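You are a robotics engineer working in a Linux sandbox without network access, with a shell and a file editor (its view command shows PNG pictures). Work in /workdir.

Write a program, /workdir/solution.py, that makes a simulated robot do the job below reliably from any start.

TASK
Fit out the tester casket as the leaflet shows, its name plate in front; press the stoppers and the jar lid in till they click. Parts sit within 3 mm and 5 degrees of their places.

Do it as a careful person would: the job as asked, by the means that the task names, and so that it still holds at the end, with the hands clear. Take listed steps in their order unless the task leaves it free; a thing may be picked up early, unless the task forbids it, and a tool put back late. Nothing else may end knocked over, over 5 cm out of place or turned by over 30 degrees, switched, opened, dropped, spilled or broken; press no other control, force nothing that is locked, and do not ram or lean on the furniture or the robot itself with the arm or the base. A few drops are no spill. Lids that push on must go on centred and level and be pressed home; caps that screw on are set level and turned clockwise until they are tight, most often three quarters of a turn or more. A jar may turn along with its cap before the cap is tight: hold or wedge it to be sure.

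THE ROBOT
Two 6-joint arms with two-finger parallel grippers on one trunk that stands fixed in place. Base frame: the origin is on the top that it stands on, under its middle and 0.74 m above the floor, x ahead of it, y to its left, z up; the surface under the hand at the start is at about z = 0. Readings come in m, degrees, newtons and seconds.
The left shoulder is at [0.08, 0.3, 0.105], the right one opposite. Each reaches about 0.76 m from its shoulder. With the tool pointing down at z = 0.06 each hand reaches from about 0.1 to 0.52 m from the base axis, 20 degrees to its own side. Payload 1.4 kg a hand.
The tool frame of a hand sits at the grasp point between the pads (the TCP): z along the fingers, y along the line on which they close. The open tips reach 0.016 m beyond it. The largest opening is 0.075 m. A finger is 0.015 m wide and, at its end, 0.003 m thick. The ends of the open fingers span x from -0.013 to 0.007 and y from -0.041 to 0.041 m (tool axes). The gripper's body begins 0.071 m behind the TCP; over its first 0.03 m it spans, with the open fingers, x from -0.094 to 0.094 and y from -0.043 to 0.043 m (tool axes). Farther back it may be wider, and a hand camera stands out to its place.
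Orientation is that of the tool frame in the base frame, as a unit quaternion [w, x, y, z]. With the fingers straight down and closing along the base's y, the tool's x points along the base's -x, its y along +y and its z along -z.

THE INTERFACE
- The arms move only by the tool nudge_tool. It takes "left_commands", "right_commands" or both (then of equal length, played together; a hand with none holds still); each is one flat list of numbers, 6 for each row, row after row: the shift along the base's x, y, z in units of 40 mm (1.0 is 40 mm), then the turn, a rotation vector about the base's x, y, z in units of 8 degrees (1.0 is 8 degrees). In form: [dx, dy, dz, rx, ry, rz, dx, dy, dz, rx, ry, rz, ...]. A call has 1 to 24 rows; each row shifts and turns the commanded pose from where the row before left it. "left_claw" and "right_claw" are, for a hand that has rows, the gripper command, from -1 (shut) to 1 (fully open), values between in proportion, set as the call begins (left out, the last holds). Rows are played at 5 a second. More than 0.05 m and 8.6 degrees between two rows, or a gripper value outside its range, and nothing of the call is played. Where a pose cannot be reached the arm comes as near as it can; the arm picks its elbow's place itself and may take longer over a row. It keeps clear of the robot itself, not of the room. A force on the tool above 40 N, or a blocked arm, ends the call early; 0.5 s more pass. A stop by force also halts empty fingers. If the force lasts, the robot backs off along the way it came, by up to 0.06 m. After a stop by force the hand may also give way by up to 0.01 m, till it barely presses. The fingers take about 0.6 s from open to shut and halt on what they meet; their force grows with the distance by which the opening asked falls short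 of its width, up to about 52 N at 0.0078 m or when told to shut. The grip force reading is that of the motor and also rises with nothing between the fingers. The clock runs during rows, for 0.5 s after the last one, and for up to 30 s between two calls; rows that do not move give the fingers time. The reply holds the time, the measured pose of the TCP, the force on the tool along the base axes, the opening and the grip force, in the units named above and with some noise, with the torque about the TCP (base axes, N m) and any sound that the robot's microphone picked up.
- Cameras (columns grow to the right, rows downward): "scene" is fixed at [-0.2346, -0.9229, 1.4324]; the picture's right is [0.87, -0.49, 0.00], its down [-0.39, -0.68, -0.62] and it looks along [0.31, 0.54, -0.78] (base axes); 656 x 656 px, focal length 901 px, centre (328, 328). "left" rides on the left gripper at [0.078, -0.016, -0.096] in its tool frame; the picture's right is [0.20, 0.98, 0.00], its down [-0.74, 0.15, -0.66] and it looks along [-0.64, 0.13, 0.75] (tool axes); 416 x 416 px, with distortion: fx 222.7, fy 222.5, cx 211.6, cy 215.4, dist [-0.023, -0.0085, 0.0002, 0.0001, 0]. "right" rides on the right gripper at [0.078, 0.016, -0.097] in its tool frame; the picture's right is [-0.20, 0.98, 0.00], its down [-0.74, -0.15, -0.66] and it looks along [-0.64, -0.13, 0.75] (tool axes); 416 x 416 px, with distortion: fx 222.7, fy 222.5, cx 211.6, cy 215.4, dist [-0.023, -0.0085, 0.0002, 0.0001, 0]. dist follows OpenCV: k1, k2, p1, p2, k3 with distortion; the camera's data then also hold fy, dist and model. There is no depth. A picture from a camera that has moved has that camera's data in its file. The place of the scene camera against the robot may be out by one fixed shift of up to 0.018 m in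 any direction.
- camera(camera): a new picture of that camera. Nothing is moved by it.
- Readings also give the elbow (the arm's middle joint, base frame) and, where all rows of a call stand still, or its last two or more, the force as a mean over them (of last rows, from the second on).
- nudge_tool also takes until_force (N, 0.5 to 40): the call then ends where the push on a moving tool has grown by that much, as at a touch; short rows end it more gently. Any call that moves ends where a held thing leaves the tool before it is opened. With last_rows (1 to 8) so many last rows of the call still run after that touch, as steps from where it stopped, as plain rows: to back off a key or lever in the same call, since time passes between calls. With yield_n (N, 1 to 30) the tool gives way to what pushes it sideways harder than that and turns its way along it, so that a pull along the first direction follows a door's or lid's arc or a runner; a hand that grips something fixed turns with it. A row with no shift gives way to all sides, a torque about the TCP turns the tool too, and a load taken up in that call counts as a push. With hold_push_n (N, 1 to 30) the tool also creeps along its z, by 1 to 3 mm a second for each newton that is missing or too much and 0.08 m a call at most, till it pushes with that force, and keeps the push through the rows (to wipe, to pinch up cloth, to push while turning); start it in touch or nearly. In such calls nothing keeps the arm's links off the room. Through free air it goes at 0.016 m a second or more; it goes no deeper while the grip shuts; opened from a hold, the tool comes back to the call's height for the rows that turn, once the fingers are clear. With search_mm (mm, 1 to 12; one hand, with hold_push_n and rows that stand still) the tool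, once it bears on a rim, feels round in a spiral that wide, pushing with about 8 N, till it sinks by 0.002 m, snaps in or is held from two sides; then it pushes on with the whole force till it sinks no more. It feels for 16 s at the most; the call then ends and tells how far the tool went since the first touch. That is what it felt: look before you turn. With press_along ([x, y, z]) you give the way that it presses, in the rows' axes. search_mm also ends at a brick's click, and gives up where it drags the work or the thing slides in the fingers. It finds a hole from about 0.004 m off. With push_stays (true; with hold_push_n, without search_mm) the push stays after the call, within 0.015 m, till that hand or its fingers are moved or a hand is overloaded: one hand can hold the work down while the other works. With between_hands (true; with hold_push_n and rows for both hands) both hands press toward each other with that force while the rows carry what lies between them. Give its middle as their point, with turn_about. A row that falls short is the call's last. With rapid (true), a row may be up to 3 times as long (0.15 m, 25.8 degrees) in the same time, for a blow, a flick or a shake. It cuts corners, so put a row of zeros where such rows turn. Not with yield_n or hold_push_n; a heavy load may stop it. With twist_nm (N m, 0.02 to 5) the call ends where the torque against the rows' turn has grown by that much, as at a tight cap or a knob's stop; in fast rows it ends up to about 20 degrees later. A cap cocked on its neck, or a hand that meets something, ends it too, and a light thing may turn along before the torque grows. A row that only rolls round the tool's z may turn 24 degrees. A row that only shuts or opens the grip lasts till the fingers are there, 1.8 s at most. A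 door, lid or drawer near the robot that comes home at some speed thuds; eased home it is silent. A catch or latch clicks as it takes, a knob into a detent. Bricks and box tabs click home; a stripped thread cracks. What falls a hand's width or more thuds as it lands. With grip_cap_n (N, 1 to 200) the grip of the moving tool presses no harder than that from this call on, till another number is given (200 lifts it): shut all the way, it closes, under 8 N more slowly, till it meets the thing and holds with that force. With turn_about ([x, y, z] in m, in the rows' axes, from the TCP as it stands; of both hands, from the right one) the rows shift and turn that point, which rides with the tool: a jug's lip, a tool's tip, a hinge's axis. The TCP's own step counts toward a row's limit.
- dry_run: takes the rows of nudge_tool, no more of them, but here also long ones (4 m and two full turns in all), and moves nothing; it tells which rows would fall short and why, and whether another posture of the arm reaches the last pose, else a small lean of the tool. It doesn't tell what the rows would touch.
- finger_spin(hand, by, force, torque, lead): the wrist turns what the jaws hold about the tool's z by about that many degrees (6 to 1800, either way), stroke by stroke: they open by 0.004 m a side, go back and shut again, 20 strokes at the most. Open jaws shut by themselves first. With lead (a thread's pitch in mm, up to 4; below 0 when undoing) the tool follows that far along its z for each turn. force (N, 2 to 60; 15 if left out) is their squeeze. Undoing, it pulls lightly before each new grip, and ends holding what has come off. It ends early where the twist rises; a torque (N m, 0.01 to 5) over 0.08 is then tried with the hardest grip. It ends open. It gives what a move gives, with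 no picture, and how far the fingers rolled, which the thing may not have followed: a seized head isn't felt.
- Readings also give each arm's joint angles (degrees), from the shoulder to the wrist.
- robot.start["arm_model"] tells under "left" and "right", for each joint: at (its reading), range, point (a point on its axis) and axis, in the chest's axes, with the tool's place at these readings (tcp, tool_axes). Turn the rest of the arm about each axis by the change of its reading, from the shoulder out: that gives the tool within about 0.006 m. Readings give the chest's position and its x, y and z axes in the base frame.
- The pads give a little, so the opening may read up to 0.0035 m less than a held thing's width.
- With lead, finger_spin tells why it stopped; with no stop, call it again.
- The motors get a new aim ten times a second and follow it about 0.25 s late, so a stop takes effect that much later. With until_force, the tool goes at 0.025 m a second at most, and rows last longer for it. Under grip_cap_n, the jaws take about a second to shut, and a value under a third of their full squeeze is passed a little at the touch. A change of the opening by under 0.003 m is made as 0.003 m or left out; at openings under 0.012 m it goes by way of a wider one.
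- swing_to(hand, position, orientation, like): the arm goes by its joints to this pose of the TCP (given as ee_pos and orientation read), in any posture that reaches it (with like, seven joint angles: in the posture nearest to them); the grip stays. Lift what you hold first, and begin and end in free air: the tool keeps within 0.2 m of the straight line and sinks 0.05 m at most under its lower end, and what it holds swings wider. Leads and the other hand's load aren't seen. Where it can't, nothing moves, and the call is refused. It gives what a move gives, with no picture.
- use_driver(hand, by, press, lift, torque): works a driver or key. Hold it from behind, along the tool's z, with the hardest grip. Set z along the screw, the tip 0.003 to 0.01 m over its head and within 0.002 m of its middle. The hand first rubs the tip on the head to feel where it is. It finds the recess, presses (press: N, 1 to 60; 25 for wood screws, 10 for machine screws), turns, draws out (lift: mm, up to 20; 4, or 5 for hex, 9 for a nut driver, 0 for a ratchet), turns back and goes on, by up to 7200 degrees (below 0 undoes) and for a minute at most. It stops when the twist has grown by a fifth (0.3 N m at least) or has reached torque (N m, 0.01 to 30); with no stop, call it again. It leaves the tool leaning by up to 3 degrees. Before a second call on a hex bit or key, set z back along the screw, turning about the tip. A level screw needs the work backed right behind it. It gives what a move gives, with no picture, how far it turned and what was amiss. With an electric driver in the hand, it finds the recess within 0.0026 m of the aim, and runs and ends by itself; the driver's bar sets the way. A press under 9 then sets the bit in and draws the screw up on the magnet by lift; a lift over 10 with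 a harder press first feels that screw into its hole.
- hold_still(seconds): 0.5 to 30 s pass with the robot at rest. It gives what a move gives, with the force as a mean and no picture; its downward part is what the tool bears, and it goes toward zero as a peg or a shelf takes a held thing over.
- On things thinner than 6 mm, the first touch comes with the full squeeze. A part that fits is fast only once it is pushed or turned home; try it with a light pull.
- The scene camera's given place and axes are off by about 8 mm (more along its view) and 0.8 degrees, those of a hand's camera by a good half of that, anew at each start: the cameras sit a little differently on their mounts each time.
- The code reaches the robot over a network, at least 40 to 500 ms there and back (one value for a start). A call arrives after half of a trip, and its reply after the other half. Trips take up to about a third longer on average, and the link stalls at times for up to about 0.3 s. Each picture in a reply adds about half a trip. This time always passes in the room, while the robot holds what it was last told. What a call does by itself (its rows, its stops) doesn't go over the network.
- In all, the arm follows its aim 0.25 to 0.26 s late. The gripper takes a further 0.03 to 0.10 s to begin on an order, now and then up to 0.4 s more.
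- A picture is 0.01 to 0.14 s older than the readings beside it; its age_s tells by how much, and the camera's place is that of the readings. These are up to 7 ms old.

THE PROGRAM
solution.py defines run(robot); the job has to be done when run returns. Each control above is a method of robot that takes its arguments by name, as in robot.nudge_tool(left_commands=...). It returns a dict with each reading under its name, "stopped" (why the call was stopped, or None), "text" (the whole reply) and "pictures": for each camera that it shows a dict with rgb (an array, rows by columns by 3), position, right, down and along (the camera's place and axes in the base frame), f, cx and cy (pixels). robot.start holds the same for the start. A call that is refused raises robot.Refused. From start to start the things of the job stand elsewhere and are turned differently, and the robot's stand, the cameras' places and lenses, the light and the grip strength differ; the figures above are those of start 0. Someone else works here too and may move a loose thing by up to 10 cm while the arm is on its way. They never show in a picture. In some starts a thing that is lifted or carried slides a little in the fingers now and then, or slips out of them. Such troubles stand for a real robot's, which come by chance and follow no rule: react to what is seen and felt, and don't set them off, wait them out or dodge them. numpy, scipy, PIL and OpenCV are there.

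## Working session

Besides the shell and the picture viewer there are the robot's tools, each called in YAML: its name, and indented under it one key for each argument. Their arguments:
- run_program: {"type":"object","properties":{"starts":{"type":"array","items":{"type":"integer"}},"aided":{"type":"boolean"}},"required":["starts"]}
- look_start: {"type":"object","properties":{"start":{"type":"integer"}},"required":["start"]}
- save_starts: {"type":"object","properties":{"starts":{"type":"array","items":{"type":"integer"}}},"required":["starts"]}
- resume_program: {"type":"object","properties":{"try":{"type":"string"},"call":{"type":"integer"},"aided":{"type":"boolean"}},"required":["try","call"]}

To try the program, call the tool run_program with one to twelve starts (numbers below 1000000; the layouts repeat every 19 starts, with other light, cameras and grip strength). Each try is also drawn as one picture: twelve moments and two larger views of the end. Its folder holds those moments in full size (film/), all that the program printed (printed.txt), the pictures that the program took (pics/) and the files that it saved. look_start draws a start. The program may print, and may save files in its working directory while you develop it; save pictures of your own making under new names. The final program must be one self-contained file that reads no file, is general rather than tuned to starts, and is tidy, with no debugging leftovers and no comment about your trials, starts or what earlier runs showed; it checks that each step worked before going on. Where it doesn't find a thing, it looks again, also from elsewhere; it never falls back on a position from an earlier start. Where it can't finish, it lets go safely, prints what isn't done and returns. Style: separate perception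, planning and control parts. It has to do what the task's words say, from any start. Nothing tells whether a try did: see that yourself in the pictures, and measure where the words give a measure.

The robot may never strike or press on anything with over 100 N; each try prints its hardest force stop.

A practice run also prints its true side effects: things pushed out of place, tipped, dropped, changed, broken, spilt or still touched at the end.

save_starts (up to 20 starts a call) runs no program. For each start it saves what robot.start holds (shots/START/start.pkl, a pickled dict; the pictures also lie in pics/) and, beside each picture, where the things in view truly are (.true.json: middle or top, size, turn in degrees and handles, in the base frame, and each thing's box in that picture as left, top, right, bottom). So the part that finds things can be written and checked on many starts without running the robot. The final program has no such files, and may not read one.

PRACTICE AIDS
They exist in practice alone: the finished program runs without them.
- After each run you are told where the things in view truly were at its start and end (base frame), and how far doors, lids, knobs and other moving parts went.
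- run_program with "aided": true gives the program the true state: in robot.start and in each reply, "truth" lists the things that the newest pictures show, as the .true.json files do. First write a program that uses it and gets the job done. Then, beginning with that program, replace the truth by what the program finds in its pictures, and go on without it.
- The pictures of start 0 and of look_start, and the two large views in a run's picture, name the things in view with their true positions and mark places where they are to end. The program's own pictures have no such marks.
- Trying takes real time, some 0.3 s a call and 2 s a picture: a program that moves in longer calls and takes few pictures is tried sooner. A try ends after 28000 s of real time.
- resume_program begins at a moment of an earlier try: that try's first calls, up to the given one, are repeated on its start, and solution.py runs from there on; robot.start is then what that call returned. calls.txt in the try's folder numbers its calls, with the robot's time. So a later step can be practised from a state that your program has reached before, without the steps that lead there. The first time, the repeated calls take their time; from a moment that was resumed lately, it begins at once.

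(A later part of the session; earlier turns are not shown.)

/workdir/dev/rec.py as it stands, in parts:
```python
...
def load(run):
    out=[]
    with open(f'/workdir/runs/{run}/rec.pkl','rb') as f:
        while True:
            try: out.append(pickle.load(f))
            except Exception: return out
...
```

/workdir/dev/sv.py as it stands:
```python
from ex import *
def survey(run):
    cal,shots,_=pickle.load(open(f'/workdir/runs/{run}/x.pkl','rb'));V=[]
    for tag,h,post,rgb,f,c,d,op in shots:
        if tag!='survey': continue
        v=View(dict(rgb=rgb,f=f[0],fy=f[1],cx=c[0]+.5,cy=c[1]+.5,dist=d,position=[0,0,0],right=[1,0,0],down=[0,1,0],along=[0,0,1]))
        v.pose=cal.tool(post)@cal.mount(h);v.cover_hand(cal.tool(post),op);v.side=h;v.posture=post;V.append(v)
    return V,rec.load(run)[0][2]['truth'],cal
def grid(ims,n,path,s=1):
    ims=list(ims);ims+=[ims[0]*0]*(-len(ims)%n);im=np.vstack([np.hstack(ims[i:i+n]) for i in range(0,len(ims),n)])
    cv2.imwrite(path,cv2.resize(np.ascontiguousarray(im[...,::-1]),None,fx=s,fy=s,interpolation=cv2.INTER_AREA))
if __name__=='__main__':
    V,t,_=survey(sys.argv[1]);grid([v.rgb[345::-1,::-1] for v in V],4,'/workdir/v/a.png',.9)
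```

View /workdir/start0/pics/000_scene.png

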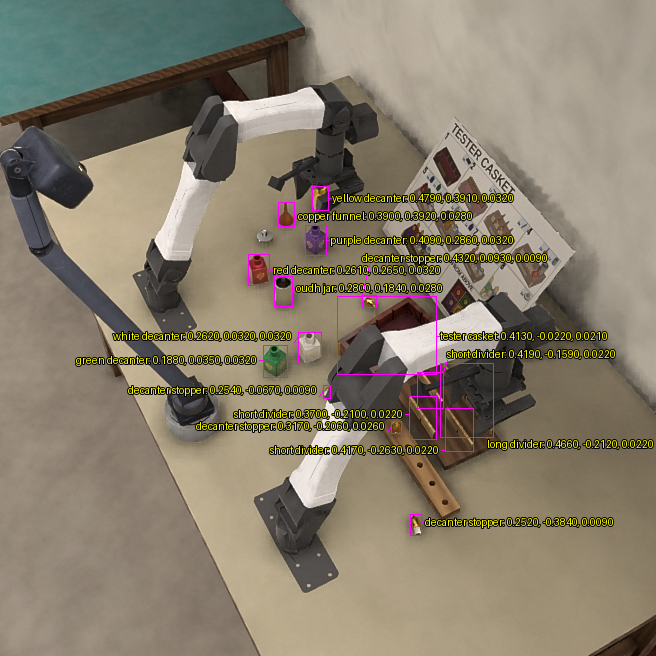

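```bash
cd /workdir && ls runs | tail -30; nproc; free -g | head -2; cat dev/c1.py; python3 --version; python3 - <<'E'
import json,glob
t=json.load(open(glob.glob('shots/0/pics/*scene*.true.json')[0]))
print(json.dumps(t)[:1500])
E
```

```text
002_start1
003_start14
004_start14
005_start1
005_start7
006_start1
007_start7
008_start7
009_start7
010_start7
011_start8
012_start8
013_start8
014_start8
015_start2
016_start15
016_start2
016_start28
016_start31
016_start4
2
               total        used        free      shared  buff/cache   available
Mem:               3           0           3           0           0           3
from sv import *
import core,time
for run in sys.argv[1:]:
    V,tr,cal=survey(run)
    for h in SIDES:
        c=table_colour([v for v in V if v.side==h])
        for v in V:
            if v.side==h: v.table_colour=c
    log=[];core.note=lambda *a:log.append(a)
    K=[Thing('pole',Shape([drum(58,0,60),drum(30,60,200)]),np.eye(4))]+[Thing('foot',Shape([block(38,102,0,6),drum(42,0,130)]),on_table(.06,.3*k)) for k in(1,-1)]
    groups=[[Thing('casket',CASKET)],[Thing('leaflet',LEAFLET)],[Thing('divider rack',DIVIDER_RACK)],[Thing('stopper rack',STOPPER_RACK)]]+[[Thing(c+' decanter',DECANTER)] for c in('red','green','blue','purple','yellow','white')]+[[Thing('jar',JAR)],[Thing('funnel',FUNNEL)],[Thing('lid',LID)],[Thing('stopper',STOPPER) for _ in range(6)]]
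    t0=time.time();print(run)
    for g in groups:
        log.clear();find(V,g,K);K+=[t for t in g if t.pose is not None];out=''
        for t in g:
            m=[x for x in tr if x['name'].endswith(t.name)]
            if t.pose is None: out+=' MISSING'
            elif m: x=min(m,key=lambda x:np.linalg.norm(t.spot[:2,3]-x['centre'][:2]));e=np.linalg.norm(t.spot[:2,3]-x['centre'][:2])*1e3;out+=' %.0fmm/%.0f'%(e,wrap(heading(t.spot[:3,0])-x['yaw'],{DECANTER:90,CASKET:180,STOPPER:360}.get(t.shape,1))) if e<30 else ' ?'
        print('  ',g[0].name,out,'|',' '.join('%.2f/%.2f'%(a[4],a[5]) for a in log))
    print('   time',time.time()-t0)
Python 3.13.15
{"time_s": 0.0, "things": [{"name": "tester casket", "centre": [0.413, -0.022, 0.021], "size": [0.186, 0.102, 0.041], "yaw": -170.0, "tilt": 0, "foot_top_z": [0.0, 0.041], "box": [337, 296, 436, 374]}, {"name": "long divider", "centre": [0.466, -0.212, 0.022], "size": [0.171, 0.004, 0.03], "yaw": -91.0, "tilt": 0, "foot_top_z": [0.007, 0.037], "box": [440, 363, 493, 437]}, {"name": "short divider", "centre": [0.419, -0.159, 0.022], "size": [0.087, 0.004, 0.03], "yaw": -91.0, "tilt": 0, "foot_top_z": [0.007, 0.037], "box": [417, 372, 443, 408]}, {"name": "short divider", "centre": [0.417, -0.263, 0.022], "size": [0.087, 0.004, 0.03], "yaw": -91.0, "tilt": 0, "foot_top_z": [0.007, 0.037], "box": [445, 408, 473, 451]}, {"name": "short divider", "centre": [0.37, -0.21, 0.022], "size": [0.087, 0.004, 0.03], "yaw": -91.0, "tilt": 0, "foot_top_z": [0.007, 0.037], "box": [409, 396, 436, 439]}, {"name": "red decanter", "centre": [0.261, 0.265, 0.032], "size": [0.035, 0.035, 0.063], "yaw": 171.0, "tilt": 0, "foot_top_z": [0.0, 0.063], "box": [248, 254, 269, 285]}, {"name": "green decanter", "centre": [0.188, 0.035, 0.032], "size":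 [0.035, 0.035, 0.063], "yaw": -65.0, "tilt": 0, "foot_top_z": [0.0, 0.063], "box": [263, 345, 287, 377]}, {"name": "purple decanter", "centre": [0.409, 0.286, 0.032], "size": [0.035, 0.035, 0.063], "yaw": 20.0, "tilt": 0, "foot_top_z": [0.0, 0.063], "box": [305, 225, 326, 255]}, {"name": "yellow decanter", "centre": [0.479, 0.391, 0.032], "size": [0.035, 0.03
```

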